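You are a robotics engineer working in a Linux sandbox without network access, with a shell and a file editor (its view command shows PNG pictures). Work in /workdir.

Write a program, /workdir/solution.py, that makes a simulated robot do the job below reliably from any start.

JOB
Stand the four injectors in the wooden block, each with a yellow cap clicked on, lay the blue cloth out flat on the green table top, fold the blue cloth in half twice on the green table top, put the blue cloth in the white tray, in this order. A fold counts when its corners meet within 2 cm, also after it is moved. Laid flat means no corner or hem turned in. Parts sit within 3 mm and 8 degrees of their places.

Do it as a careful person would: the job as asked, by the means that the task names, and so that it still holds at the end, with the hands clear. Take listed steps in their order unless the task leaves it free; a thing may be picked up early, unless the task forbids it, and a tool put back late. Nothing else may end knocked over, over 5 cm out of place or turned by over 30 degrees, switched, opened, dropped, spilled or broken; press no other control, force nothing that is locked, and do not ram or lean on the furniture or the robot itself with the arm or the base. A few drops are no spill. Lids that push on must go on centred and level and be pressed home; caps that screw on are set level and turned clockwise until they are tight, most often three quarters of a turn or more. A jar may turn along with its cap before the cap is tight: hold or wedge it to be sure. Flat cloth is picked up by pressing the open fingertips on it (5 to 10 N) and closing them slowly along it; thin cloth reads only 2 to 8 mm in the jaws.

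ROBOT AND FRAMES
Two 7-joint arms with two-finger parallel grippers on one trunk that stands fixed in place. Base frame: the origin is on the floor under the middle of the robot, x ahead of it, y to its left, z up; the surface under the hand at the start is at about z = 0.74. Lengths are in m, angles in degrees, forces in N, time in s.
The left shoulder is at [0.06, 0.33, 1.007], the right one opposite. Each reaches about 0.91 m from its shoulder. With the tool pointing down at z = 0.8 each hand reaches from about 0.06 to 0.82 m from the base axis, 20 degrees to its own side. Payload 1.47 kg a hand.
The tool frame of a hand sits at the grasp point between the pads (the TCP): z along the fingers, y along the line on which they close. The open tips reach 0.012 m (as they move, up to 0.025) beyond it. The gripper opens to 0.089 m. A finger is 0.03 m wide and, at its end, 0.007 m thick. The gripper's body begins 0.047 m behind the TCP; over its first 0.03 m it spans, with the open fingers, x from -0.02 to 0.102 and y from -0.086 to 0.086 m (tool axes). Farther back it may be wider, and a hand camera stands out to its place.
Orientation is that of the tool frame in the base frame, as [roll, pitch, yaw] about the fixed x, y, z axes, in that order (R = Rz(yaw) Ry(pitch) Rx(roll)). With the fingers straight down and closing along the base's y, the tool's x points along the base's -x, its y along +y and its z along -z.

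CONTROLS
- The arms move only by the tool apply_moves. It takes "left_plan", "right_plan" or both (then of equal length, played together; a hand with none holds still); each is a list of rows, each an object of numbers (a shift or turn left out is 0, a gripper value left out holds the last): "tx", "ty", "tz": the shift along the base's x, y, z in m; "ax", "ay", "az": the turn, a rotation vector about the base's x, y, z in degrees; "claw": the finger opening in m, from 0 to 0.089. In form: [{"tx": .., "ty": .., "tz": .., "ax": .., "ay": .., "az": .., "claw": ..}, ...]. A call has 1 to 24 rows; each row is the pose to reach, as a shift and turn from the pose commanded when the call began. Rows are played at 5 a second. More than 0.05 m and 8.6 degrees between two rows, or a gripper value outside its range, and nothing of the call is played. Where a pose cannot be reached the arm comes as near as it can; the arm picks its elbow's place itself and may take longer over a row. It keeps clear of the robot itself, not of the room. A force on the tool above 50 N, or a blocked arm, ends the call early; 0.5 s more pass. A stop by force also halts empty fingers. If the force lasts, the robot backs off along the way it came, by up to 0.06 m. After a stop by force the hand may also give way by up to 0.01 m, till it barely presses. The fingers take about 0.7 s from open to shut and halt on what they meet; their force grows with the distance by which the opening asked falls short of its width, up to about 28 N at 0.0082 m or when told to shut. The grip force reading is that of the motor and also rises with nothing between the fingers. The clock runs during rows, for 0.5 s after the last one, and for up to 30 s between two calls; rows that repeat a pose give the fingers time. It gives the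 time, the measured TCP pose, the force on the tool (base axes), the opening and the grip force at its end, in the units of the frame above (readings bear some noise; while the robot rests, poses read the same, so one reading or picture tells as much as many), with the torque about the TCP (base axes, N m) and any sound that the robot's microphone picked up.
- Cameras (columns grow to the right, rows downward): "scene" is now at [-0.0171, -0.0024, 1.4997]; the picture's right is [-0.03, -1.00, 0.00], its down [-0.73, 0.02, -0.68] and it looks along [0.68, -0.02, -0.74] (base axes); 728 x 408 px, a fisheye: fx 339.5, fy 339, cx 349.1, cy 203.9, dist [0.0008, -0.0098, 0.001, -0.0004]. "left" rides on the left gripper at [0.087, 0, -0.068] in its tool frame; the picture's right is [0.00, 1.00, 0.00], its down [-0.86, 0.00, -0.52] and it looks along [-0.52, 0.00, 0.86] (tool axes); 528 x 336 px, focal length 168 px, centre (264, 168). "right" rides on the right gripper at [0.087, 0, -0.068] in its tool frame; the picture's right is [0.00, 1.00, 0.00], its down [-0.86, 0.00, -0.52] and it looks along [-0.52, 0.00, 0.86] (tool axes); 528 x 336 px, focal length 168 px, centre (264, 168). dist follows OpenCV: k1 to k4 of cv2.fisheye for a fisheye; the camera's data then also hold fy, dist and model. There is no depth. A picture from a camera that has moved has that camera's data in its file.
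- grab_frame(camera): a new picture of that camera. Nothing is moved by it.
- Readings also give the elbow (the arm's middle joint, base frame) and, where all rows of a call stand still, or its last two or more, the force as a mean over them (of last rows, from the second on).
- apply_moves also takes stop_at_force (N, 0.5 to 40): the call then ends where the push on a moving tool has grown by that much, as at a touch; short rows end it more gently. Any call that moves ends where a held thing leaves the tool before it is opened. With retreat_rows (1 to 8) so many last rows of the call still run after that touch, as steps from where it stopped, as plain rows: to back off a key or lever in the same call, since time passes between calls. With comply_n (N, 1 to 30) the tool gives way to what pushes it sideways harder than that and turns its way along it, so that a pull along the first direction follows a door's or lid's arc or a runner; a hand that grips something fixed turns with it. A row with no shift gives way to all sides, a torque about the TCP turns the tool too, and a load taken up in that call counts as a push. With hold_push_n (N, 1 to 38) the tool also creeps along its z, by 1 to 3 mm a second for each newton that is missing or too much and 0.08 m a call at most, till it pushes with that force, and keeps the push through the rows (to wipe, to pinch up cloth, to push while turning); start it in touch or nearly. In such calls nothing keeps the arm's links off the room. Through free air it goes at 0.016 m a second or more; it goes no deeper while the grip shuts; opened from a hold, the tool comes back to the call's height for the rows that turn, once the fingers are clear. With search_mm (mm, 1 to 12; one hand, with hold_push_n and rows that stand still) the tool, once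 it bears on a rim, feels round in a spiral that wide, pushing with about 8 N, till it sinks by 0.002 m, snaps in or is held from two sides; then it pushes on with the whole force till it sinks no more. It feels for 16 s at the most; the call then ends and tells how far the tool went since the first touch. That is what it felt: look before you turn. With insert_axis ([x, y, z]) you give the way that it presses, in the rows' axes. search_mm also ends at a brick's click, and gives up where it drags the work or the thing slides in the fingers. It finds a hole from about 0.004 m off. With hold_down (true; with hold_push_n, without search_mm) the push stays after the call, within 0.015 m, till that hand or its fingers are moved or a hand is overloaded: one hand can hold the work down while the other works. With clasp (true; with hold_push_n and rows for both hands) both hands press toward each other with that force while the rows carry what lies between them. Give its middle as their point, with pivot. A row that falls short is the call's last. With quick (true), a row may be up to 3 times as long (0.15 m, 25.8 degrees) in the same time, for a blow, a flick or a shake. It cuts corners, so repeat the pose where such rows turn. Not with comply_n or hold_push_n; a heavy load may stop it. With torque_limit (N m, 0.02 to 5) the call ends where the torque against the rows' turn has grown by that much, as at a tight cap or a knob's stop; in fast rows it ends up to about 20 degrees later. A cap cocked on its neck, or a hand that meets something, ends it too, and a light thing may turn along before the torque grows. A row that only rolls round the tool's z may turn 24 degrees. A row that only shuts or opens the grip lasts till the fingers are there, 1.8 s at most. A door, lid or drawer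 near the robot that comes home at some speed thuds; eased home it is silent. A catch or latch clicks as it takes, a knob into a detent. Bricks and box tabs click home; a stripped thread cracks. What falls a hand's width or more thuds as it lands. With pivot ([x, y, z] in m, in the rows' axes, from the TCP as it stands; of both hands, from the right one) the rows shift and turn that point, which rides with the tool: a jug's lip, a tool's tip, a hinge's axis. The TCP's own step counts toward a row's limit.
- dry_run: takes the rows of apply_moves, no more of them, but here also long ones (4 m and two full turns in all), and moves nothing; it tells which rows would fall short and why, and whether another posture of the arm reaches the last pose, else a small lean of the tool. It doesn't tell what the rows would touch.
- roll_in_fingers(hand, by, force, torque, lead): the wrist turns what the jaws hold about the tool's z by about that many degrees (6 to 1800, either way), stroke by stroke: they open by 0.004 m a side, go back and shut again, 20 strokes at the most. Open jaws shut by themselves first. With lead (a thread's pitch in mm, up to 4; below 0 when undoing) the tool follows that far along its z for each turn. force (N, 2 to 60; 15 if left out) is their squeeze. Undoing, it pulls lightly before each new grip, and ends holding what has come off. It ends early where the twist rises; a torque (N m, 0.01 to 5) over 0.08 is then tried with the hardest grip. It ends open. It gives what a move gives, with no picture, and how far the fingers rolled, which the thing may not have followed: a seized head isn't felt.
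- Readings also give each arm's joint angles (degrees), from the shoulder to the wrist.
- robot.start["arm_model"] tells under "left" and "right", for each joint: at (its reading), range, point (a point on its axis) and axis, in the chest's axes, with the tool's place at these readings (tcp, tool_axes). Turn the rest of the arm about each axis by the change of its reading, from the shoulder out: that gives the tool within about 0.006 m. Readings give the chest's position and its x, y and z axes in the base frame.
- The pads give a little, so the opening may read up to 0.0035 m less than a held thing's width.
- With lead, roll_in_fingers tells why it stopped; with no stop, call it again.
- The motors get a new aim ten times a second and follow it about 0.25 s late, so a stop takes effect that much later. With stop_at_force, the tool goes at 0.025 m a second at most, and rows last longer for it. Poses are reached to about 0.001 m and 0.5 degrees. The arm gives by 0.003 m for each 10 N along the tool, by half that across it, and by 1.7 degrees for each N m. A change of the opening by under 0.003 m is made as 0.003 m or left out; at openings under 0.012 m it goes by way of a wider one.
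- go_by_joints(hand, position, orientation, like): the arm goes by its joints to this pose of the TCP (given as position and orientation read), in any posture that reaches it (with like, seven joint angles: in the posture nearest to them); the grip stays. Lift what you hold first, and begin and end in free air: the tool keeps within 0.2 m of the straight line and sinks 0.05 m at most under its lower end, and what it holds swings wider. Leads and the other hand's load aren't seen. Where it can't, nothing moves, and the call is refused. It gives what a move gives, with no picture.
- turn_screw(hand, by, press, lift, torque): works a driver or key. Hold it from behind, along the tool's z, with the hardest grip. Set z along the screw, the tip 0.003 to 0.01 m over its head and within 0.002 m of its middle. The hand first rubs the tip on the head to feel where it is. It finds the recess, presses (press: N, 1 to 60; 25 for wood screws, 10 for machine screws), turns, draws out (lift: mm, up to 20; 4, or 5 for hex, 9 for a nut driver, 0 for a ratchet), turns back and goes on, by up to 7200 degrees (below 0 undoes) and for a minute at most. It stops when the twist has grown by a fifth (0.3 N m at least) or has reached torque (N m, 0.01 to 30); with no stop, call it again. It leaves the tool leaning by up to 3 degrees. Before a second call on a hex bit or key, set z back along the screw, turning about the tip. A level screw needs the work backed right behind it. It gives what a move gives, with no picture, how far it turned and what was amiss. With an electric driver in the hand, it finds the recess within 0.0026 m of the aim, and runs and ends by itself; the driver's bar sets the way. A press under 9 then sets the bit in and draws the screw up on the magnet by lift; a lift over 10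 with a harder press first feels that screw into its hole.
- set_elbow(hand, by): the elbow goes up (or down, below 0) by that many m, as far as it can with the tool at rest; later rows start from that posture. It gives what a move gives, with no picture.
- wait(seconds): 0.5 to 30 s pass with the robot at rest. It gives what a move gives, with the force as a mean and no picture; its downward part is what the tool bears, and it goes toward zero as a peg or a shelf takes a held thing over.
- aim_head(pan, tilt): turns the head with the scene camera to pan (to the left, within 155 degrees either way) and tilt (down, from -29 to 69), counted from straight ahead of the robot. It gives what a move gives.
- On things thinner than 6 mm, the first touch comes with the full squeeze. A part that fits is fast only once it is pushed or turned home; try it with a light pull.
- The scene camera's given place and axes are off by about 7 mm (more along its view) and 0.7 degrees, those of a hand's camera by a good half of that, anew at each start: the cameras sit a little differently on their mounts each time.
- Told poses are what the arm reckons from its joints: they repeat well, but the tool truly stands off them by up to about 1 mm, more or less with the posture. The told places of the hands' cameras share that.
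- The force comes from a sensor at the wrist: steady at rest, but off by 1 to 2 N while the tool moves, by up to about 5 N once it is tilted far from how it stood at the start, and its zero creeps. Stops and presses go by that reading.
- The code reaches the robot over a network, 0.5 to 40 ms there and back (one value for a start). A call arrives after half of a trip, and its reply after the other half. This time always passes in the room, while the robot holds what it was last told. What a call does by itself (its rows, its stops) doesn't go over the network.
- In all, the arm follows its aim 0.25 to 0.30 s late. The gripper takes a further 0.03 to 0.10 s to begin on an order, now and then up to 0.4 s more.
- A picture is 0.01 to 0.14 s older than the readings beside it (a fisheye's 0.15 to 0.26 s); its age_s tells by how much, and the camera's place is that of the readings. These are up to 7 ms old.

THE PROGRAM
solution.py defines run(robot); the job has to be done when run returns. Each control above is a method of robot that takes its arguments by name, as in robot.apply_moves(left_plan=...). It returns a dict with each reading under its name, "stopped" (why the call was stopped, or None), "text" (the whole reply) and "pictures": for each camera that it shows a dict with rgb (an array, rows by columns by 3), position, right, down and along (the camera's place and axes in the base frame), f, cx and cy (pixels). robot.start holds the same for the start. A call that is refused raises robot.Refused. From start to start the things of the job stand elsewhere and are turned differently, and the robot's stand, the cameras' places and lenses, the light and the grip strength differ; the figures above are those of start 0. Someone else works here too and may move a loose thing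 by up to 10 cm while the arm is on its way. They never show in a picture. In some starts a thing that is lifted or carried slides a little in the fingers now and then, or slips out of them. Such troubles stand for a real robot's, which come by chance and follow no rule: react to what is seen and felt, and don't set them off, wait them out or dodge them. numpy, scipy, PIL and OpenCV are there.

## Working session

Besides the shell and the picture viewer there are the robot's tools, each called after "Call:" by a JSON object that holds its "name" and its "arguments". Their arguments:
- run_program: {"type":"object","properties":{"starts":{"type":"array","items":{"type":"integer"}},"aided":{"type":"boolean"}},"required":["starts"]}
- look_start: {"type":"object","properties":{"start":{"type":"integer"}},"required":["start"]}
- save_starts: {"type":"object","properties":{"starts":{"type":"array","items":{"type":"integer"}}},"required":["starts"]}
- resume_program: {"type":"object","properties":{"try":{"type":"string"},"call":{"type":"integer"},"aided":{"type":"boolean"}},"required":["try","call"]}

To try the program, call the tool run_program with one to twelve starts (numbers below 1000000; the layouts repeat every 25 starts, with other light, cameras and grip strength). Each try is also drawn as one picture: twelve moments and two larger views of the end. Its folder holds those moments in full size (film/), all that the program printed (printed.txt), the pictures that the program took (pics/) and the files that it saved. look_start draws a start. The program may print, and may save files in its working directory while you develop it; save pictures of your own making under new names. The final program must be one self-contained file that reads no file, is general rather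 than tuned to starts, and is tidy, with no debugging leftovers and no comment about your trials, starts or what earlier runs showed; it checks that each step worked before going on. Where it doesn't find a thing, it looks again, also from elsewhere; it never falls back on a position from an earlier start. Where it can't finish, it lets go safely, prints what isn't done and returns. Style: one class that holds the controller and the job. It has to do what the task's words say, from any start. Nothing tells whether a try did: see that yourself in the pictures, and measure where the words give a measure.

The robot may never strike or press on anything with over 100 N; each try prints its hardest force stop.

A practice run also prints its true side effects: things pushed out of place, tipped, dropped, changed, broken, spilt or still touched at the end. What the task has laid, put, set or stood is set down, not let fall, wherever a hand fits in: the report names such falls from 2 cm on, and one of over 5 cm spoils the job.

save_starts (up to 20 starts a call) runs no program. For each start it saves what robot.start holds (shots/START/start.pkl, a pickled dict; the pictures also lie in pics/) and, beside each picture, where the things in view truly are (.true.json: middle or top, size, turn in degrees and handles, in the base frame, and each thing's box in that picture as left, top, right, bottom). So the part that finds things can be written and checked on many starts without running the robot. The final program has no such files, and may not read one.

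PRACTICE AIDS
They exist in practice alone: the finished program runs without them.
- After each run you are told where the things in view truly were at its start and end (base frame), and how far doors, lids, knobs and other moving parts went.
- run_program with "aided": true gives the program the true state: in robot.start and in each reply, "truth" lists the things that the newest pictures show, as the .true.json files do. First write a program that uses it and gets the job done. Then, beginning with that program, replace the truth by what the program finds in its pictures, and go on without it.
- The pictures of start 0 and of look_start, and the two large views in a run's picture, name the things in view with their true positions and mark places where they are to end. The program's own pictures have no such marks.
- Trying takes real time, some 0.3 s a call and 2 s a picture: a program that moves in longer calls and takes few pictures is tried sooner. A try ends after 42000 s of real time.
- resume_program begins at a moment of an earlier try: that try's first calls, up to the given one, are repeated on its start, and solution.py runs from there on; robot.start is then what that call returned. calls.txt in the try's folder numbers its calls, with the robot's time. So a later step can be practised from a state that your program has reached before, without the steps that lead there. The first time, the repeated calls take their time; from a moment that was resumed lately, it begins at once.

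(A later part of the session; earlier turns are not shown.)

Call:
{"name": "run_program", "arguments": {"starts": [83,100,101,102,104,105,106,107,110,111,113,114], "aided": true}}

```text
start 83: the program ran to its end; ended at 1975 s after 868 calls; force stops 0; side effects: none; picture: runs/038_start83/film.png
truly, at the start (base frame, m): tested injector middle [0.498, 0.36, 0.765], turned 11.0 degrees; tested injector middle [0.67, 0.348, 0.802], turned -90.0 degrees; tested injector middle [0.67, 0.302, 0.802], turned -90.0 degrees; tested injector middle [0.67, 0.256, 0.802], turned -90.0 degrees; yellow dust cap middle [0.45, 0.322, 0.759], turned -179.0 degrees; yellow dust cap middle [0.485, 0.238, 0.759], turned 19.0 degrees; yellow dust cap middle [0.436, 0.252, 0.747], turned -178.0 degrees; blue cloth middle [0.559, -0.361, 0.761], its own corners [[0.61, -0.28, 0.741], [0.6, -0.404, 0.741], [0.507, -0.378, 0.741], [0.596, -0.277, 0.748]], 20% lying open; green table top top [0.77, 0.14, 0.74], turned -90.0 degrees; cloth tray top [0.84, 0.325, 0.744], turned -90.0 degrees; orange t-shirt middle [0.563, 0.605, 0.783], its own corners (two of the hem, then the upper outer ends) [[0.444, 0.605, 0.749], [0.602, 0.621, 0.745], [0.464, 0.489, 0.756], [0.486, 0.686, 0.749]], the middle of its top edge [0.691, 0.534, 0.746], 14% lying open; laundry tray middle [0.57, 0.597, 0.762], turned -90.0 degrees
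truly, at the end (base frame, m): tested injector middle [0.498, 0.36, 0.765], turned 11.0 degrees; tested injector middle [0.67, 0.348, 0.802], turned -90.0 degrees; tested injector middle [0.67, 0.302, 0.802], turned -90.0 degrees; tested injector middle [0.67, 0.256, 0.802], turned -90.0 degrees; yellow dust cap middle [0.485, 0.238, 0.759], turned 19.0 degrees; blue cloth middle [0.827, 0.324, 0.748], its own corners [[0.761, 0.246, 0.751], [0.761, 0.246, 0.755], [0.741, 0.261, 0.745], [0.755, 0.258, 0.745]], 27% lying open; green table top top [0.77, 0.14, 0.74], turned -90.0 degrees; cloth tray top [0.84, 0.325, 0.744], turned -90.0 degrees; white tray middle [0.84, 0.325, 0.751], turned -90.0 degrees; carrying block middle [0.572, 0.325, 0.777], turned -90.0 degrees; injector board middle [0.58, 0.325, 0.77], turned -90.0 degrees; folded orange t-shirt middle [0.895, 0.593, 0.769], turned -89.0 degrees; folded orange t-shirt middle [0.911, 0.597, 0.749], turned -92.0 degrees; orange t-shirt middle [0.563, 0.605, 0.783], its own corners (two of the hem, then the upper outer ends) [[0.444, 0.605, 0.749], [0.602, 0.621, 0.745], [0.464, 0.489, 0.756], [0.486, 0.686, 0.749]], the middle of its top edge [0.691, 0.534, 0.746], 14% lying open; laundry tray middle [0.57, 0.597, 0.762], turned -90.0 degrees

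start 100: the program ran to its end; ended at 2472 s after 1100 calls; force stops 1, the hardest at 51 N; side effects: none; picture: runs/038_start100/film.png
truly, at the start (base frame, m): tested injector middle [0.479, 0.44, 0.765], turned 80.0 degrees; tested injector middle [0.352, 0.429, 0.765], turned 96.0 degrees; tested injector middle [0.52, 0.402, 0.802], turned -90.0 degrees; tested injector middle [0.52, 0.356, 0.802], turned -90.0 degrees; yellow dust cap middle [0.3, 0.455, 0.759], turned 31.0 degrees; yellow dust cap middle [0.314, 0.287, 0.747], turned -14.0 degrees; yellow dust cap middle [0.359, 0.501, 0.759], turned -96.0 degrees; yellow dust cap middle [0.324, 0.373, 0.759], turned 127.0 degrees; blue cloth middle [0.406, -0.185, 0.763], its own corners [[0.502, -0.134, 0.741], [0.456, -0.232, 0.741], [0.359, -0.194, 0.801], [0.428, -0.095, 0.741]], 21% lying open; green table top top [0.62, 0.24, 0.74], turned -90.0 degrees; cloth tray top [0.719, 0.362, 0.744], turned -97.0 degrees; carrying block middle [0.422, 0.425, 0.777], turned -90.0 degrees; injector board middle [0.43, 0.425, 0.77], turned -90.0 degrees; red peg middle [0.635, -0.105, 0.746], turned -4.0 degrees; yellow peg middle [0.635, -0.155, 0.746], turned 5.0 degrees; orange t-shirt middle [0.413, 0.705, 0.783], its own corners (two of the hem, then the upper outer ends) [[0.294, 0.705, 0.749], [0.452, 0.721, 0.745], [0.314, 0.589, 0.756], [0.336, 0.786, 0.749]], the middle of its top edge [0.541, 0.634, 0.746], 14% lying open
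truly, at the end (base frame, m):

start 101: the program ran to its end; ended at 1333 s after 586 calls; force stops 0; side effects: none; picture: runs/038_start101/film.png
truly, at the start (base frame, m): tested injector middle [0.57, 0.344, 0.802], turned -90.0 degrees; tested injector middle [0.57, 0.298, 0.802], turned -90.0 degrees; tested injector middle [0.57, 0.252, 0.802], turned -90.0 degrees; tested injector middle [0.57, 0.206, 0.802], turned -90.0 degrees; yellow dust cap middle [0.528, 0.278, 0.759], turned -95.0 degrees; yellow dust cap middle [0.524, 0.373, 0.759], turned 161.0 degrees; yellow dust cap middle [0.529, 0.33, 0.759], turned 143.0 degrees; yellow dust cap middle [0.407, 0.355, 0.759], turned 63.0 degrees; blue cloth middle [0.413, -0.366, 0.757], its own corners [[0.519, -0.292, 0.741], [0.479, -0.402, 0.741], [0.343, -0.378, 0.741], [0.331, -0.284, 0.741]], 29% lying open; green table top top [0.67, 0.09, 0.74], turned -90.0 degrees; cloth tray top [0.74, 0.275, 0.744], turned -90.0 degrees; carrying block middle [0.472, 0.275, 0.777], turned -90.0 degrees; injector board middle [0.48, 0.275, 0.77], turned -90.0 degrees; red peg middle [0.685, -0.255, 0.746], turned -4.0 degrees; yellow peg middle [0.685, -0.305, 0.746], turned 5.0 degrees
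truly, at the end (base frame, m): tested injector middle [0.57, 0.344, 0.802], turned -90.0 degrees; tested injector middle [0.57, 0.298, 0.802], turned -90.0 degrees; tested injector middle [0.57, 0.252, 0.802], turned -90.0 degrees; tested injector middle [0.57, 0.206, 0.802], turned -90.0 degrees; blue cloth middle [0.721, 0.275, 0.748], its own corners [[0.628, 0.228, 0.745], [0.631, 0.221, 0.746], [0.629, 0.22, 0.748], [0.63, 0.228, 0.75]], 27% lying open; green table top top [0.67, 0.09, 0.74], turned -90.0 degrees; cloth tray top [0.74, 0.275, 0.744], turned -90.0 degrees; white tray middle [0.74, 0.275, 0.751], turned -90.0 degrees; carrying block middle [0.472, 0.275, 0.777], turned -90.0 degrees; injector board middle [0.48, 0.275, 0.77], turned -90.0 degrees; folded orange t-shirt middle [0.794, 0.544, 0.769], turned -89.0 degrees; folded orange t-shirt middle [0.811, 0.549, 0.749], turned -92.0 degrees; orange t-shirt middle [0.463, 0.555, 0.783], its own corners (two of the hem, then the upper outer ends) [[0.344, 0.555, 0.749], [0.502, 0.571, 0.745], [0.364, 0.44, 0.756], [0.385, 0.636, 0.749]], the middle of its top edge [0.591, 0.484, 0.746], 14% lying open; laundry tray middle [0.47, 0.547, 0.762], turned -90.0 degrees

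start 102: the program ran to its end; ended at 2453 s after 1100 calls; force stops 0; side effects: none; picture: runs/038_start102/film.png
truly, at the start (base frame, m): tested injector middle [0.52, 0.394, 0.802], turned -90.0 degrees; tested injector middle [0.48, 0.324, 0.765], turned 97.0 degrees; tested injector middle [0.52, 0.302, 0.802], turned -90.0 degrees; tested injector middle [0.521, 0.179, 0.753], turned -173.0 degrees; yellow dust cap middle [0.368, 0.358, 0.759], turned 149.0 degrees; yellow dust cap middle [0.357, 0.415, 0.759], turned 63.0 degrees; yellow dust cap middle [0.311, 0.294, 0.759], turned 176.0 degrees; yellow dust cap middle [0.323, 0.23, 0.759], turned -57.0 degrees; blue cloth middle [0.406, -0.314, 0.758], its own corners [[0.52, -0.283, 0.758], [0.465, -0.36, 0.741], [0.354, -0.352, 0.741], [0.396, -0.221, 0.742]], 25% lying open; green table top top [0.62, 0.14, 0.74], turned -90.0 degrees; cloth tray top [0.728, 0.295, 0.744], turned -103.0 degrees; carrying block middle [0.422, 0.325, 0.777], turned -90.0 degrees; injector board middle [0.43, 0.325, 0.77], turned -90.0 degrees; orange t-shirt middle [0.413, 0.605, 0.783], its own corners (two of the hem, then the upper outer ends) [[0.294, 0.605, 0.749], [0.452, 0.621, 0.745], [0.314, 0.49, 0.756], [0.335, 0.686, 0.749]], the middle of its top edge [0.541, 0.534, 0.746], 14% lying open; red peg middle [0.635, -0.205, 0.746], turned -4.0 degrees; yellow peg middle [0.635, -0.255, 0.746], turned 5.0 degrees
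truly, at the end (base frame, m): tested injector middle [0.52, 0.394, 0.802], turned -90.0 degrees; tested injector middle [0.48, 0.324, 0.765], turned 97.0 degrees; tested injector middle [0.52, 0.302, 0.802], turned -90.0 degrees; tested injector middle [0.534, 0.193, 0.753], turned -118.0 degrees; yellow dust cap middle [0.368, 0.358, 0.759], turned 149.0 degrees; yellow dust cap middle [0.357, 0.415, 0.759], turned 63.0 degrees; yellow dust cap middle [0.311, 0.294, 0.759], turned 176.0 degrees; blue cloth middle [0.451, -0.016, 0.744], its own corners [[0.368, 0.157, 0.741], [0.556, 0.035, 0.741], [0.428, -0.196, 0.744], [0.282, -0.038, 0.741]], 62% lying open; green table top top [0.62, 0.14, 0.74], turned -90.0 degrees; cloth tray top [0.728, 0.295, 0.744], turned -103.0 degrees; carrying block middle [0.422, 0.325, 0.777], turned -90.0 degrees; orange t-shirt middle [0.413, 0.605, 0.783], its own corners (two of the hem, then the upper outer ends) [[0.294, 0.605, 0.749], [0.452, 0.621, 0.745], [0.314, 0.49, 0.756], [0.335, 0.686, 0.749]], the middle of its top edge [0.541, 0.534, 0.746], 14% lying open; injector board middle [0.43, 0.325, 0.77], turned -90.0 degrees; laundry tray middle [0.42, 0.597, 0.762], turned -90.0 degrees; red peg middle [0.635, -0.205, 0.746], turned -4.0 degrees

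start 104: the program ran to its end; ended at 2441 s after 1100 calls; force stops 1, the hardest at 62 N; side effects: none; picture: runs/038_start104/film.png
truly, at the start (base frame, m): tested injector middle [0.623, 0.387, 0.764], turned 27.0 degrees; tested injector middle [0.633, 0.459, 0.764], turned -16.0 degrees; tested injector middle [0.67, 0.352, 0.802], turned -90.0 degrees; tested injector middle [0.67, 0.306, 0.802], turned -90.0 degrees; yellow dust cap middle [0.485, 0.444, 0.759], turned -90.0 degrees; yellow dust cap middle [0.459, 0.243, 0.747], turned 0.0 degrees; yellow dust cap middle [0.487, 0.239, 0.747], turned 27.0 degrees; blue cloth middle [0.543, -0.251, 0.763], its own corners [[0.652, -0.252, 0.753], [0.571, -0.303, 0.741], [0.498, -0.261, 0.741], [0.58, -0.164, 0.742]], 22% lying open; green table top top [0.77, 0.19, 0.74], turned -90.0 degrees; cloth tray top [0.84, 0.375, 0.744], turned -90.0 degrees; orange t-shirt middle [0.563, 0.658, 0.783], its own corners (two of the hem, then the upper outer ends) [[0.444, 0.657, 0.749], [0.601, 0.674, 0.745], [0.465, 0.542, 0.756], [0.485, 0.739, 0.749]], the middle of its top edge [0.692, 0.587, 0.746], 14% lying open
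truly, at the end (base frame, m): tested injector middle [0.623, 0.387, 0.764], turned 27.0 degrees; tested injector middle [0.633, 0.459, 0.764], turned -16.0 degrees; tested injector middle [0.67, 0.352, 0.802], turned -90.0 degrees; tested injector middle [0.67, 0.306, 0.802], turned -90.0 degrees; yellow dust cap middle [0.485, 0.444, 0.759], turned -90.0 degrees; yellow dust cap middle [0.496, 0.261, 0.747], turned 158.0 degrees; yellow dust cap middle [0.55, 0.261, 0.747], turned -146.0 degrees; blue cloth middle [0.596, 0.043, 0.742], its own corners [[0.502, 0.241, 0.741], [0.416, -0.053, 0.739], [0.709, -0.15, 0.741], [0.643, 0.111, 0.747]], 87% lying open; green table top top [0.77, 0.19, 0.74], turned -90.0 degrees; cloth tray top [0.84, 0.375, 0.744], turned -90.0 degrees; red peg middle [0.785, -0.155, 0.746], turned -4.0 degrees; carrying block middle [0.572, 0.375, 0.777], turned -90.0 degrees; yellow peg middle [0.785, -0.205, 0.746], turned 5.0 degrees; injector board middle [0.58, 0.375, 0.77], turned -90.0 degrees; orange t-shirt middle [0.563, 0.658, 0.783], its own corners (two of the hem, then the upper outer ends) [[0.444, 0.657, 0.749], [0.601, 0.674, 0.745], [0.465, 0.542, 0.756], [0.485, 0.739, 0.749]], the middle of its top edge [0.692, 0.587, 0.746], 14% lying open; laundry tray middle [0.57, 0.649, 0.762], turned -90.0 degrees

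start 105: the program ran to its end; ended at 2543 s after 1097 calls; force stops 1, the hardest at 66 N; side effects: none; picture: runs/038_start105/film.png
truly, at the start (base frame, m): tested injector middle [0.57, 0.344, 0.802], turned -90.0 degrees; tested injector middle [0.57, 0.298, 0.802], turned -90.0 degrees; tested injector middle [0.57, 0.252, 0.802], turned -90.0 degrees; tested injector middle [0.57, 0.206, 0.802], turned -90.0 degrees; yellow dust cap middle [0.357, 0.352, 0.759], turned 44.0 degrees; yellow dust cap middle [0.392, 0.323, 0.759], turned -179.0 degrees; yellow dust cap middle [0.358, 0.251, 0.759], turned -65.0 degrees; yellow dust cap middle [0.534, 0.341, 0.759], turned -178.0 degrees; blue cloth middle [0.465, -0.365, 0.757], its own corners [[0.594, -0.367, 0.741], [0.509, -0.435, 0.741], [0.407, -0.371, 0.741], [0.472, -0.238, 0.741]], 30% lying open; green table top top [0.67, 0.09, 0.74], turned -90.0 degrees; cloth tray top [0.754, 0.264, 0.744], turned -95.0 degrees; carrying block middle [0.472, 0.275, 0.777], turned -90.0 degrees; injector board middle [0.48, 0.275, 0.77], turned -90.0 degrees; red peg middle [0.685, -0.255, 0.746], turned -4.0 degrees; yellow peg middle [0.685, -0.305, 0.746], turned 5.0 degrees
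truly, at the end (base frame, m): tested injector middle [0.57, 0.344, 0.802], turned -90.0 degrees; tested injector middle [0.57, 0.298, 0.802], turned -90.0 degrees; tested injector middle [0.57, 0.252, 0.802], turned -90.0 degrees; tested injector middle [0.57, 0.206, 0.802], turned -90.0 degrees; yellow dust cap middle [0.357, 0.352, 0.759], turned 44.0 degrees; blue cloth middle [0.553, -0.073, 0.744], its own corners [[0.558, -0.165, 0.741], [0.36, -0.122, 0.748], [0.524, 0.125, 0.741], [0.599, 0.029, 0.741]], 68% lying open; green table top top [0.67, 0.09, 0.74], turned -90.0 degrees; cloth tray top [0.754, 0.264, 0.744], turned -95.0 degrees; orange t-shirt middle [0.463, 0.555, 0.783], its own corners (two of the hem, then the upper outer ends) [[0.344, 0.555, 0.749], [0.502, 0.571, 0.745], [0.364, 0.44, 0.756], [0.385, 0.636, 0.749]], the middle of its top edge [0.591, 0.484, 0.746], 14% lying open; laundry tray middle [0.47, 0.547, 0.762], turned -90.0 degrees; carrying block middle [0.472, 0.275, 0.777], turned -90.0 degrees; injector board middle [0.48, 0.275, 0.77], turned -90.0 degrees

start 106: the program ran to its end; ended at 1845 s after 807 calls; force stops 0; side effects: none; picture: runs/038_start106/film.png
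truly, at the start (base frame, m): tested injector middle [0.283, 0.281, 0.765], turned 1.0 degrees; tested injector middle [0.47, 0.298, 0.802], turned -90.0 degrees; tested injector middle [0.431, 0.302, 0.765], turned -82.0 degrees; tested injector middle [0.29, 0.185, 0.764], turned 123.0 degrees; yellow dust cap middle [0.312, 0.333, 0.759], turned 59.0 degrees; yellow dust cap middle [0.48, 0.165, 0.747], turned -55.0 degrees; yellow dust cap middle [0.237, 0.203, 0.748], turned -90.0 degrees; yellow dust cap middle [0.251, 0.369, 0.759], turned -62.0 degrees; blue cloth middle [0.339, -0.38, 0.757], its own corners [[0.454, -0.371, 0.745], [0.395, -0.428, 0.741], [0.295, -0.392, 0.741], [0.236, -0.297, 0.741]], 29% lying open; green table top top [0.57, 0.09, 0.74], turned -90.0 degrees; cloth tray top [0.658, 0.263, 0.744], turned -88.0 degrees; carrying block middle [0.372, 0.275, 0.777], turned -90.0 degrees; injector board middle [0.38, 0.275, 0.77], turned -90.0 degrees; white tray middle [0.658, 0.263, 0.751], turned -88.0 degrees; orange t-shirt middle [0.363, 0.555, 0.783], its own corners (two of the hem, then the upper outer ends) [[0.244, 0.555, 0.749], [0.402, 0.571, 0.745], [0.264, 0.439, 0.756], [0.285, 0.636, 0.749]], the middle of its top edge [0.491, 0.484, 0.746], 14% lying open; laundry tray middle [0.37, 0.547, 0.762], turned -90.0 degrees
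truly, at the end (base frame, m): tested injector middle [0.283, 0.281, 0.765], turned 1.0 degrees; tested injector middle [0.47, 0.298, 0.802], turned -90.0 degrees; tested injector middle [0.431, 0.302, 0.765], turned -82.0 degrees; tested injector middle [0.29, 0.185, 0.764], turned 123.0 degrees; yellow dust cap middle [0.48, 0.165, 0.747], turned -55.0 degrees; yellow dust cap middle [0.237, 0.203, 0.748], turned -90.0 degrees; yellow dust cap middle [0.251, 0.369, 0.759], turned -62.0 degrees; blue cloth middle [0.661, 0.276, 0.749], its own corners [[0.592, 0.189, 0.748], [0.595, 0.19, 0.759], [0.608, 0.189, 0.75], [0.574, 0.236, 0.745]], 27% lying open; green table top top [0.57, 0.09, 0.74], turned -90.0 degrees; cloth tray top [0.658, 0.263, 0.744], turned -88.0 degrees; white tray middle [0.658, 0.263, 0.751], turned -88.0 degrees; carrying block middle [0.372, 0.275, 0.777], turned -90.0 degrees; injector board middle [0.38, 0.275, 0.77], turned -90.0 degrees; folded orange t-shirt middle [0.693, 0.542, 0.769], turned -89.0 degrees; folded orange t-shirt middle [0.711, 0.547, 0.749], turned -91.0 degrees; orange t-shirt middle [0.363, 0.555, 0.783], its own corners (two of the hem, then the upper outer ends) [[0.244, 0.555, 0.749], [0.402, 0.571, 0.745], [0.264, 0.439, 0.756], [0.285, 0.636, 0.749]], the middle of its top edge [0.491, 0.484, 0.746], 14% lying open

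start 107: the program ran to its end; ended at 2408 s after 1100 calls; force stops 0; side effects: none; picture: runs/038_start107/film.png
truly, at the start (base frame, m): tested injector middle [0.526, 0.408, 0.764], turned 25.0 degrees; tested injector middle [0.57, 0.348, 0.802], turned -90.0 degrees; tested injector middle [0.57, 0.302, 0.802], turned -90.0 degrees; tested injector middle [0.57, 0.256, 0.802], turned -90.0 degrees; yellow dust cap middle [0.361, 0.404, 0.759], turned 56.0 degrees; yellow dust cap middle [0.417, 0.417, 0.759], turned -14.0 degrees; yellow dust cap middle [0.423, 0.34, 0.759], turned 6.0 degrees; yellow dust cap middle [0.529, 0.365, 0.759], turned -113.0 degrees; blue cloth middle [0.448, -0.348, 0.76], its own corners [[0.546, -0.312, 0.741], [0.493, -0.415, 0.741], [0.369, -0.354, 0.741], [0.491, -0.298, 0.786]], 24% lying open; green table top top [0.67, 0.14, 0.74], turned -90.0 degrees; cloth tray top [0.778, 0.266, 0.744], turned -104.0 degrees; carrying block middle [0.472, 0.325, 0.777], turned -90.0 degrees; injector board middle [0.48, 0.325, 0.77], turned -90.0 degrees; red peg middle [0.685, -0.205, 0.746], turned -4.0 degrees; yellow peg middle [0.685, -0.255, 0.746], turned 5.0 degrees
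truly, at the end (base frame, m): tested injector middle [0.526, 0.408, 0.764], turned 25.0 degrees; tested injector middle [0.57, 0.348, 0.802], turned -90.0 degrees; tested injector middle [0.57, 0.302, 0.802], turned -90.0 degrees; tested injector middle [0.57, 0.256, 0.802], turned -90.0 degrees; yellow dust cap middle [0.361, 0.404, 0.759], turned 56.0 degrees; blue cloth middle [0.55, 0.0, 0.745], its own corners [[0.616, -0.177, 0.741], [0.591, 0.083, 0.759], [0.45, 0.182, 0.746], [0.4, -0.13, 0.744]], 70% lying open; green table top top [0.67, 0.14, 0.74], turned -90.0 degrees; cloth tray top [0.778, 0.266, 0.744], turned -104.0 degrees; red peg middle [0.685, -0.205, 0.746], turned -4.0 degrees; yellow peg middle [0.685, -0.255, 0.746], turned 5.0 degrees; peg tin middle [0.795, -0.225, 0.755], turned 0.0 degrees; carrying block middle [0.472, 0.325, 0.777], turned -90.0 degrees; orange t-shirt middle [0.463, 0.606, 0.783], its own corners (two of the hem, then the upper outer ends) [[0.344, 0.606, 0.749], [0.502, 0.622, 0.745], [0.364, 0.49, 0.756], [0.385, 0.687, 0.749]], the middle of its top edge [0.591, 0.534, 0.746], 14% lying open; injector board middle [0.48, 0.325, 0.77], turned -90.0 degrees; laundry tray middle [0.47, 0.598, 0.762], turned -90.0 degrees; white tray middle [0.778, 0.266, 0.751], turned -104.0 degrees

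start 110: the program ran to its end; ended at 1013 s after 448 calls; force stops 0; side effects: none; picture: runs/038_start110/film.png
truly, at the start (base frame, m): tested injector middle [0.34, 0.209, 0.752], turned 80.0 degrees; tested injector middle [0.479, 0.329, 0.764], turned 159.0 degrees; tested injector middle [0.52, 0.302, 0.802], turned -90.0 degrees; tested injector middle [0.52, 0.256, 0.802], turned -90.0 degrees; yellow dust cap middle [0.335, 0.394, 0.759], turned -90.0 degrees; yellow dust cap middle [0.305, 0.35, 0.759], turned 135.0 degrees; yellow dust cap middle [0.331, 0.432, 0.748], turned -1.0 degrees; blue cloth middle [0.44, -0.289, 0.761], its own corners [[0.544, -0.249, 0.759], [0.49, -0.36, 0.741], [0.381, -0.234, 0.741], [0.479, -0.219, 0.741]], 24% lying open; green table top top [0.62, 0.14, 0.74], turned -90.0 degrees; cloth tray top [0.721, 0.298, 0.744], turned -96.0 degrees; carrying block middle [0.422, 0.325, 0.777], turned -90.0 degrees; injector board middle [0.43, 0.325, 0.77], turned -90.0 degrees; red peg middle [0.635, -0.205, 0.746], turned -4.0 degrees
truly, at the end (base frame, m): tested injector middle [0.34, 0.209, 0.752], turned 80.0 degrees; tested injector middle [0.479, 0.329, 0.764], turned 159.0 degrees; tested injector middle [0.52, 0.302, 0.802], turned -90.0 degrees; tested injector middle [0.52, 0.256, 0.802], turned -90.0 degrees; yellow dust cap middle [0.461, 0.417, 0.759], turned -147.0 degrees; blue cloth middle [0.702, 0.297, 0.748], its own corners [[0.61, 0.249, 0.745], [0.613, 0.239, 0.745], [0.612, 0.237, 0.746], [0.613, 0.243, 0.749]], 27% lying open; green table top top [0.62, 0.14, 0.74], turned -90.0 degrees; cloth tray top [0.721, 0.298, 0.744], turned -96.0 degrees; white tray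 middle [0.721, 0.298, 0.751], turned -96.0 degrees; carrying block middle [0.422, 0.325, 0.777], turned -90.0 degrees; injector board middle [0.43, 0.325, 0.77], turned -90.0 degrees; folded orange t-shirt middle [0.744, 0.594, 0.769], turned -89.0 degrees; folded orange t-shirt middle [0.76, 0.597, 0.749], turned -91.0 degrees; orange t-shirt middle [0.413, 0.605, 0.783], its own corners (two of the hem, then the upper outer ends) [[0.294, 0.605, 0.749], [0.452, 0.621, 0.745], [0.314, 0.49, 0.756], [0.335, 0.686, 0.749]], the middle of its top edge [0.541, 0.534, 0.746], 14% lying open; laundry tray middle [0.42, 0.597, 0.762], turned -90.0 degrees

start 111: the program ran to its end; ended at 1028 s after 512 calls; force stops 2, the hardest at 61 N; side effects: none; picture: runs/038_start111/film.png
truly, at the start (base frame, m): tested injector middle [0.677, 0.341, 0.752], turned 91.0 degrees; tested injector middle [0.67, 0.248, 0.802], turned -90.0 degrees; tested injector middle [0.67, 0.202, 0.802], turned -90.0 degrees; tested injector middle [0.67, 0.156, 0.802], turned -90.0 degrees; yellow dust cap middle [0.447, 0.177, 0.759], turned 176.0 degrees; yellow dust cap middle [0.49, 0.166, 0.759], turned 89.0 degrees; yellow dust cap middle [0.461, 0.332, 0.748], turned -179.0 degrees; blue cloth middle [0.591, -0.407, 0.761], its own corners [[0.66, -0.324, 0.754], [0.65, -0.444, 0.741], [0.528, -0.422, 0.741], [0.621, -0.36, 0.777]], 20% lying open; green table top top [0.77, 0.04, 0.74], turned -90.0 degrees; cloth tray top [0.87, 0.183, 0.744], turned -102.0 degrees; orange t-shirt middle [0.563, 0.509, 0.783], its own corners (two of the hem, then the upper outer ends) [[0.444, 0.508, 0.749], [0.601, 0.526, 0.745], [0.467, 0.391, 0.757], [0.484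, 0.589, 0.749]], the middle of its top edge [0.692, 0.44, 0.746], 14% lying open; laundry tray middle [0.57, 0.501, 0.762], turned -89.0 degrees
truly, at the end (base frame, m): tested injector middle [0.677, 0.341, 0.752], turned 91.0 degrees; tested injector middle [0.67, 0.248, 0.802], turned -90.0 degrees; tested injector middle [0.67, 0.202, 0.802], turned -90.0 degrees; tested injector middle [0.67, 0.156, 0.802], turned -90.0 degrees; yellow dust cap middle [0.447, 0.177, 0.759], turned 176.0 degrees; yellow dust cap middle [0.49, 0.166, 0.759], turned 89.0 degrees; yellow dust cap middle [0.623, 0.268, 0.759], turned -112.0 degrees; yellow dust cap middle [0.461, 0.332, 0.748], turned -179.0 degrees; blue cloth middle [0.571, -0.14, 0.745], its own corners [[0.441, -0.196, 0.748], [0.59, 0.007, 0.744], [0.598, 0.014, 0.741], [0.45, -0.235, 0.742]], 44% lying open; green table top top [0.77, 0.04, 0.74], turned -90.0 degrees; cloth tray top [0.87, 0.183, 0.744], turned -102.0 degrees; orange t-shirt middle [0.563, 0.509, 0.783], its own corners (two of the hem, then the upper outer ends) [[0.444, 0.508, 0.749], [0.601, 0.526, 0.745], [0.467, 0.391, 0.757], [0.484, 0.589, 0.749]], the middle of its top edge [0.692, 0.44, 0.746], 14% lying open; laundry tray middle [0.57, 0.501, 0.762], turned -89.0 degrees; red peg middle [0.785, -0.305, 0.746], turned -4.0 degrees; yellow peg middle [0.786, -0.355, 0.746], turned 5.0 degrees; carrying block middle [0.572, 0.225, 0.777], turned -90.0 degrees

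start 113: the program ran to its end; ended at 1201 s after 640 calls; force stops 0; side effects: none; picture: runs/038_start113/film.png
truly, at the start (base frame, m): tested injector middle [0.67, 0.294, 0.802], turned -90.0 degrees; tested injector middle [0.67, 0.248, 0.802], turned -90.0 degrees; tested injector middle [0.67, 0.202, 0.802], turned -90.0 degrees; tested injector middle [0.67, 0.156, 0.802], turned -90.0 degrees; yellow dust cap middle [0.464, 0.317, 0.759], turned 75.0 degrees; yellow dust cap middle [0.458, 0.233, 0.759], turned 136.0 degrees; yellow dust cap middle [0.469, 0.177, 0.759], turned 54.0 degrees; blue cloth middle [0.558, -0.399, 0.757], its own corners [[0.683, -0.403, 0.741], [0.604, -0.473, 0.741], [0.48, -0.414, 0.741], [0.51, -0.272, 0.741]], 37% lying open; green table top top [0.77, 0.04, 0.74], turned -90.0 degrees; cloth tray top [0.871, 0.193, 0.744], turned -87.0 degrees; orange t-shirt middle [0.563, 0.505, 0.783], its own corners (two of the hem, then the upper outer ends) [[0.444, 0.505, 0.749], [0.602, 0.521, 0.745], [0.464, 0.39, 0.756], [0.485, 0.586, 0.749]], the middle of its top edge [0.691, 0.434, 0.746], 14% lying open; laundry tray middle [0.57, 0.497, 0.762], turned -90.0 degrees
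truly, at the end (base frame, m): tested injector middle [0.67, 0.294, 0.802], turned -90.0 degrees; tested injector middle [0.67, 0.248, 0.802], turned -90.0 degrees; tested injector middle [0.67, 0.202, 0.802], turned -90.0 degrees; tested injector middle [0.67, 0.156, 0.802], turned -90.0 degrees; yellow dust cap middle [0.464, 0.317, 0.759], turned 75.0 degrees; yellow dust cap middle [0.458, 0.233, 0.759], turned 136.0 degrees; yellow dust cap middle [0.624, 0.223, 0.759], turned -62.0 degrees; yellow dust cap middle [0.469, 0.177, 0.759], turned 54.0 degrees; blue cloth middle [0.647, -0.086, 0.743], its own corners [[0.513, 0.068, 0.745], [0.72, 0.035, 0.743], [0.789, -0.19, 0.741], [0.481, -0.165, 0.741]], 76% lying open; green table top top [0.77, 0.04, 0.74], turned -90.0 degrees; cloth tray top [0.871, 0.193, 0.744], turned -87.0 degrees; orange t-shirt middle [0.563, 0.505, 0.783], its own corners (two of the hem, then the upper outer ends) [[0.444, 0.505, 0.749], [0.602, 0.521, 0.745], [0.464, 0.39, 0.756], [0.485, 0.586, 0.749]], the middle of its top edge [0.691, 0.434, 0.746], 14% lying open; laundry tray middle [0.57, 0.497, 0.762], turned -90.0 degrees; carrying block middle [0.572, 0.225, 0.777], turned -90.0 degrees

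start 114: the program ran to its end; ended at 2302 s after 974 calls; force stops 0; side effects: none; picture: runs/038_start114/film.png
truly, at the start (base frame, m): tested injector middle [0.57, 0.344, 0.802], turned -90.0 degrees; tested injector middle [0.398, 0.389, 0.753], turned -93.0 degrees; tested injector middle [0.539, 0.275, 0.764], turned 29.0 degrees; tested injector middle [0.541, 0.331, 0.764], turned -121.0 degrees; yellow dust cap middle [0.396, 0.32, 0.759], turned -52.0 degrees; yellow dust cap middle [0.352, 0.303, 0.759], turned -93.0 degrees; yellow dust cap middle [0.385, 0.252, 0.759], turned -90.0 degrees; blue cloth middle [0.466, -0.377, 0.759], its own corners [[0.584, -0.356, 0.76], [0.52, -0.441, 0.741], [0.421, -0.38, 0.741], [0.467, -0.29, 0.756]], 25% lying open; green table top top [0.67, 0.09, 0.74], turned -90.0 degrees; cloth tray top [0.77, 0.208, 0.744], turned -103.0 degrees; carrying block middle [0.469, 0.275, 0.777], turned -90.0 degrees; injector board middle [0.48, 0.275, 0.77], turned -90.0 degrees; orange t-shirt middle [0.463, 0.556, 0.783], its own corners (two of the hem, then the upper outer ends) [[0.344, 0.556, 0.749], [0.502, 0.572, 0.745], [0.364, 0.44, 0.756], [0.386, 0.637, 0.749]], the middle of its top edge [0.591, 0.484, 0.746], 14% lying open
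truly, at the end (base frame, m): tested injector middle [0.57, 0.344, 0.802], turned -90.0 degrees; tested injector middle [0.398, 0.389, 0.753], turned -93.0 degrees; tested injector middle [0.539, 0.275, 0.764], turned 29.0 degrees; tested injector middle [0.541, 0.331, 0.764], turned -121.0 degrees; blue cloth middle [0.767, 0.213, 0.749], its own corners [[0.671, 0.152, 0.753], [0.679, 0.154, 0.745], [0.685, 0.158, 0.745], [0.665, 0.209, 0.754]], 29% lying open; green table top top [0.67, 0.09, 0.74], turned -90.0 degrees; cloth tray top [0.77, 0.208, 0.744], turned -103.0 degrees; white tray middle [0.77, 0.208, 0.751], turned -103.0 degrees; carrying block middle [0.469, 0.275, 0.777], turned -90.0 degrees; injector board middle [0.48, 0.275, 0.77], turned -90.0 degrees; folded orange t-shirt middle [0.793, 0.541, 0.769], turned -89.0 degrees; folded orange t-shirt middle [0.81, 0.546, 0.749], turned -91.0 degrees
```

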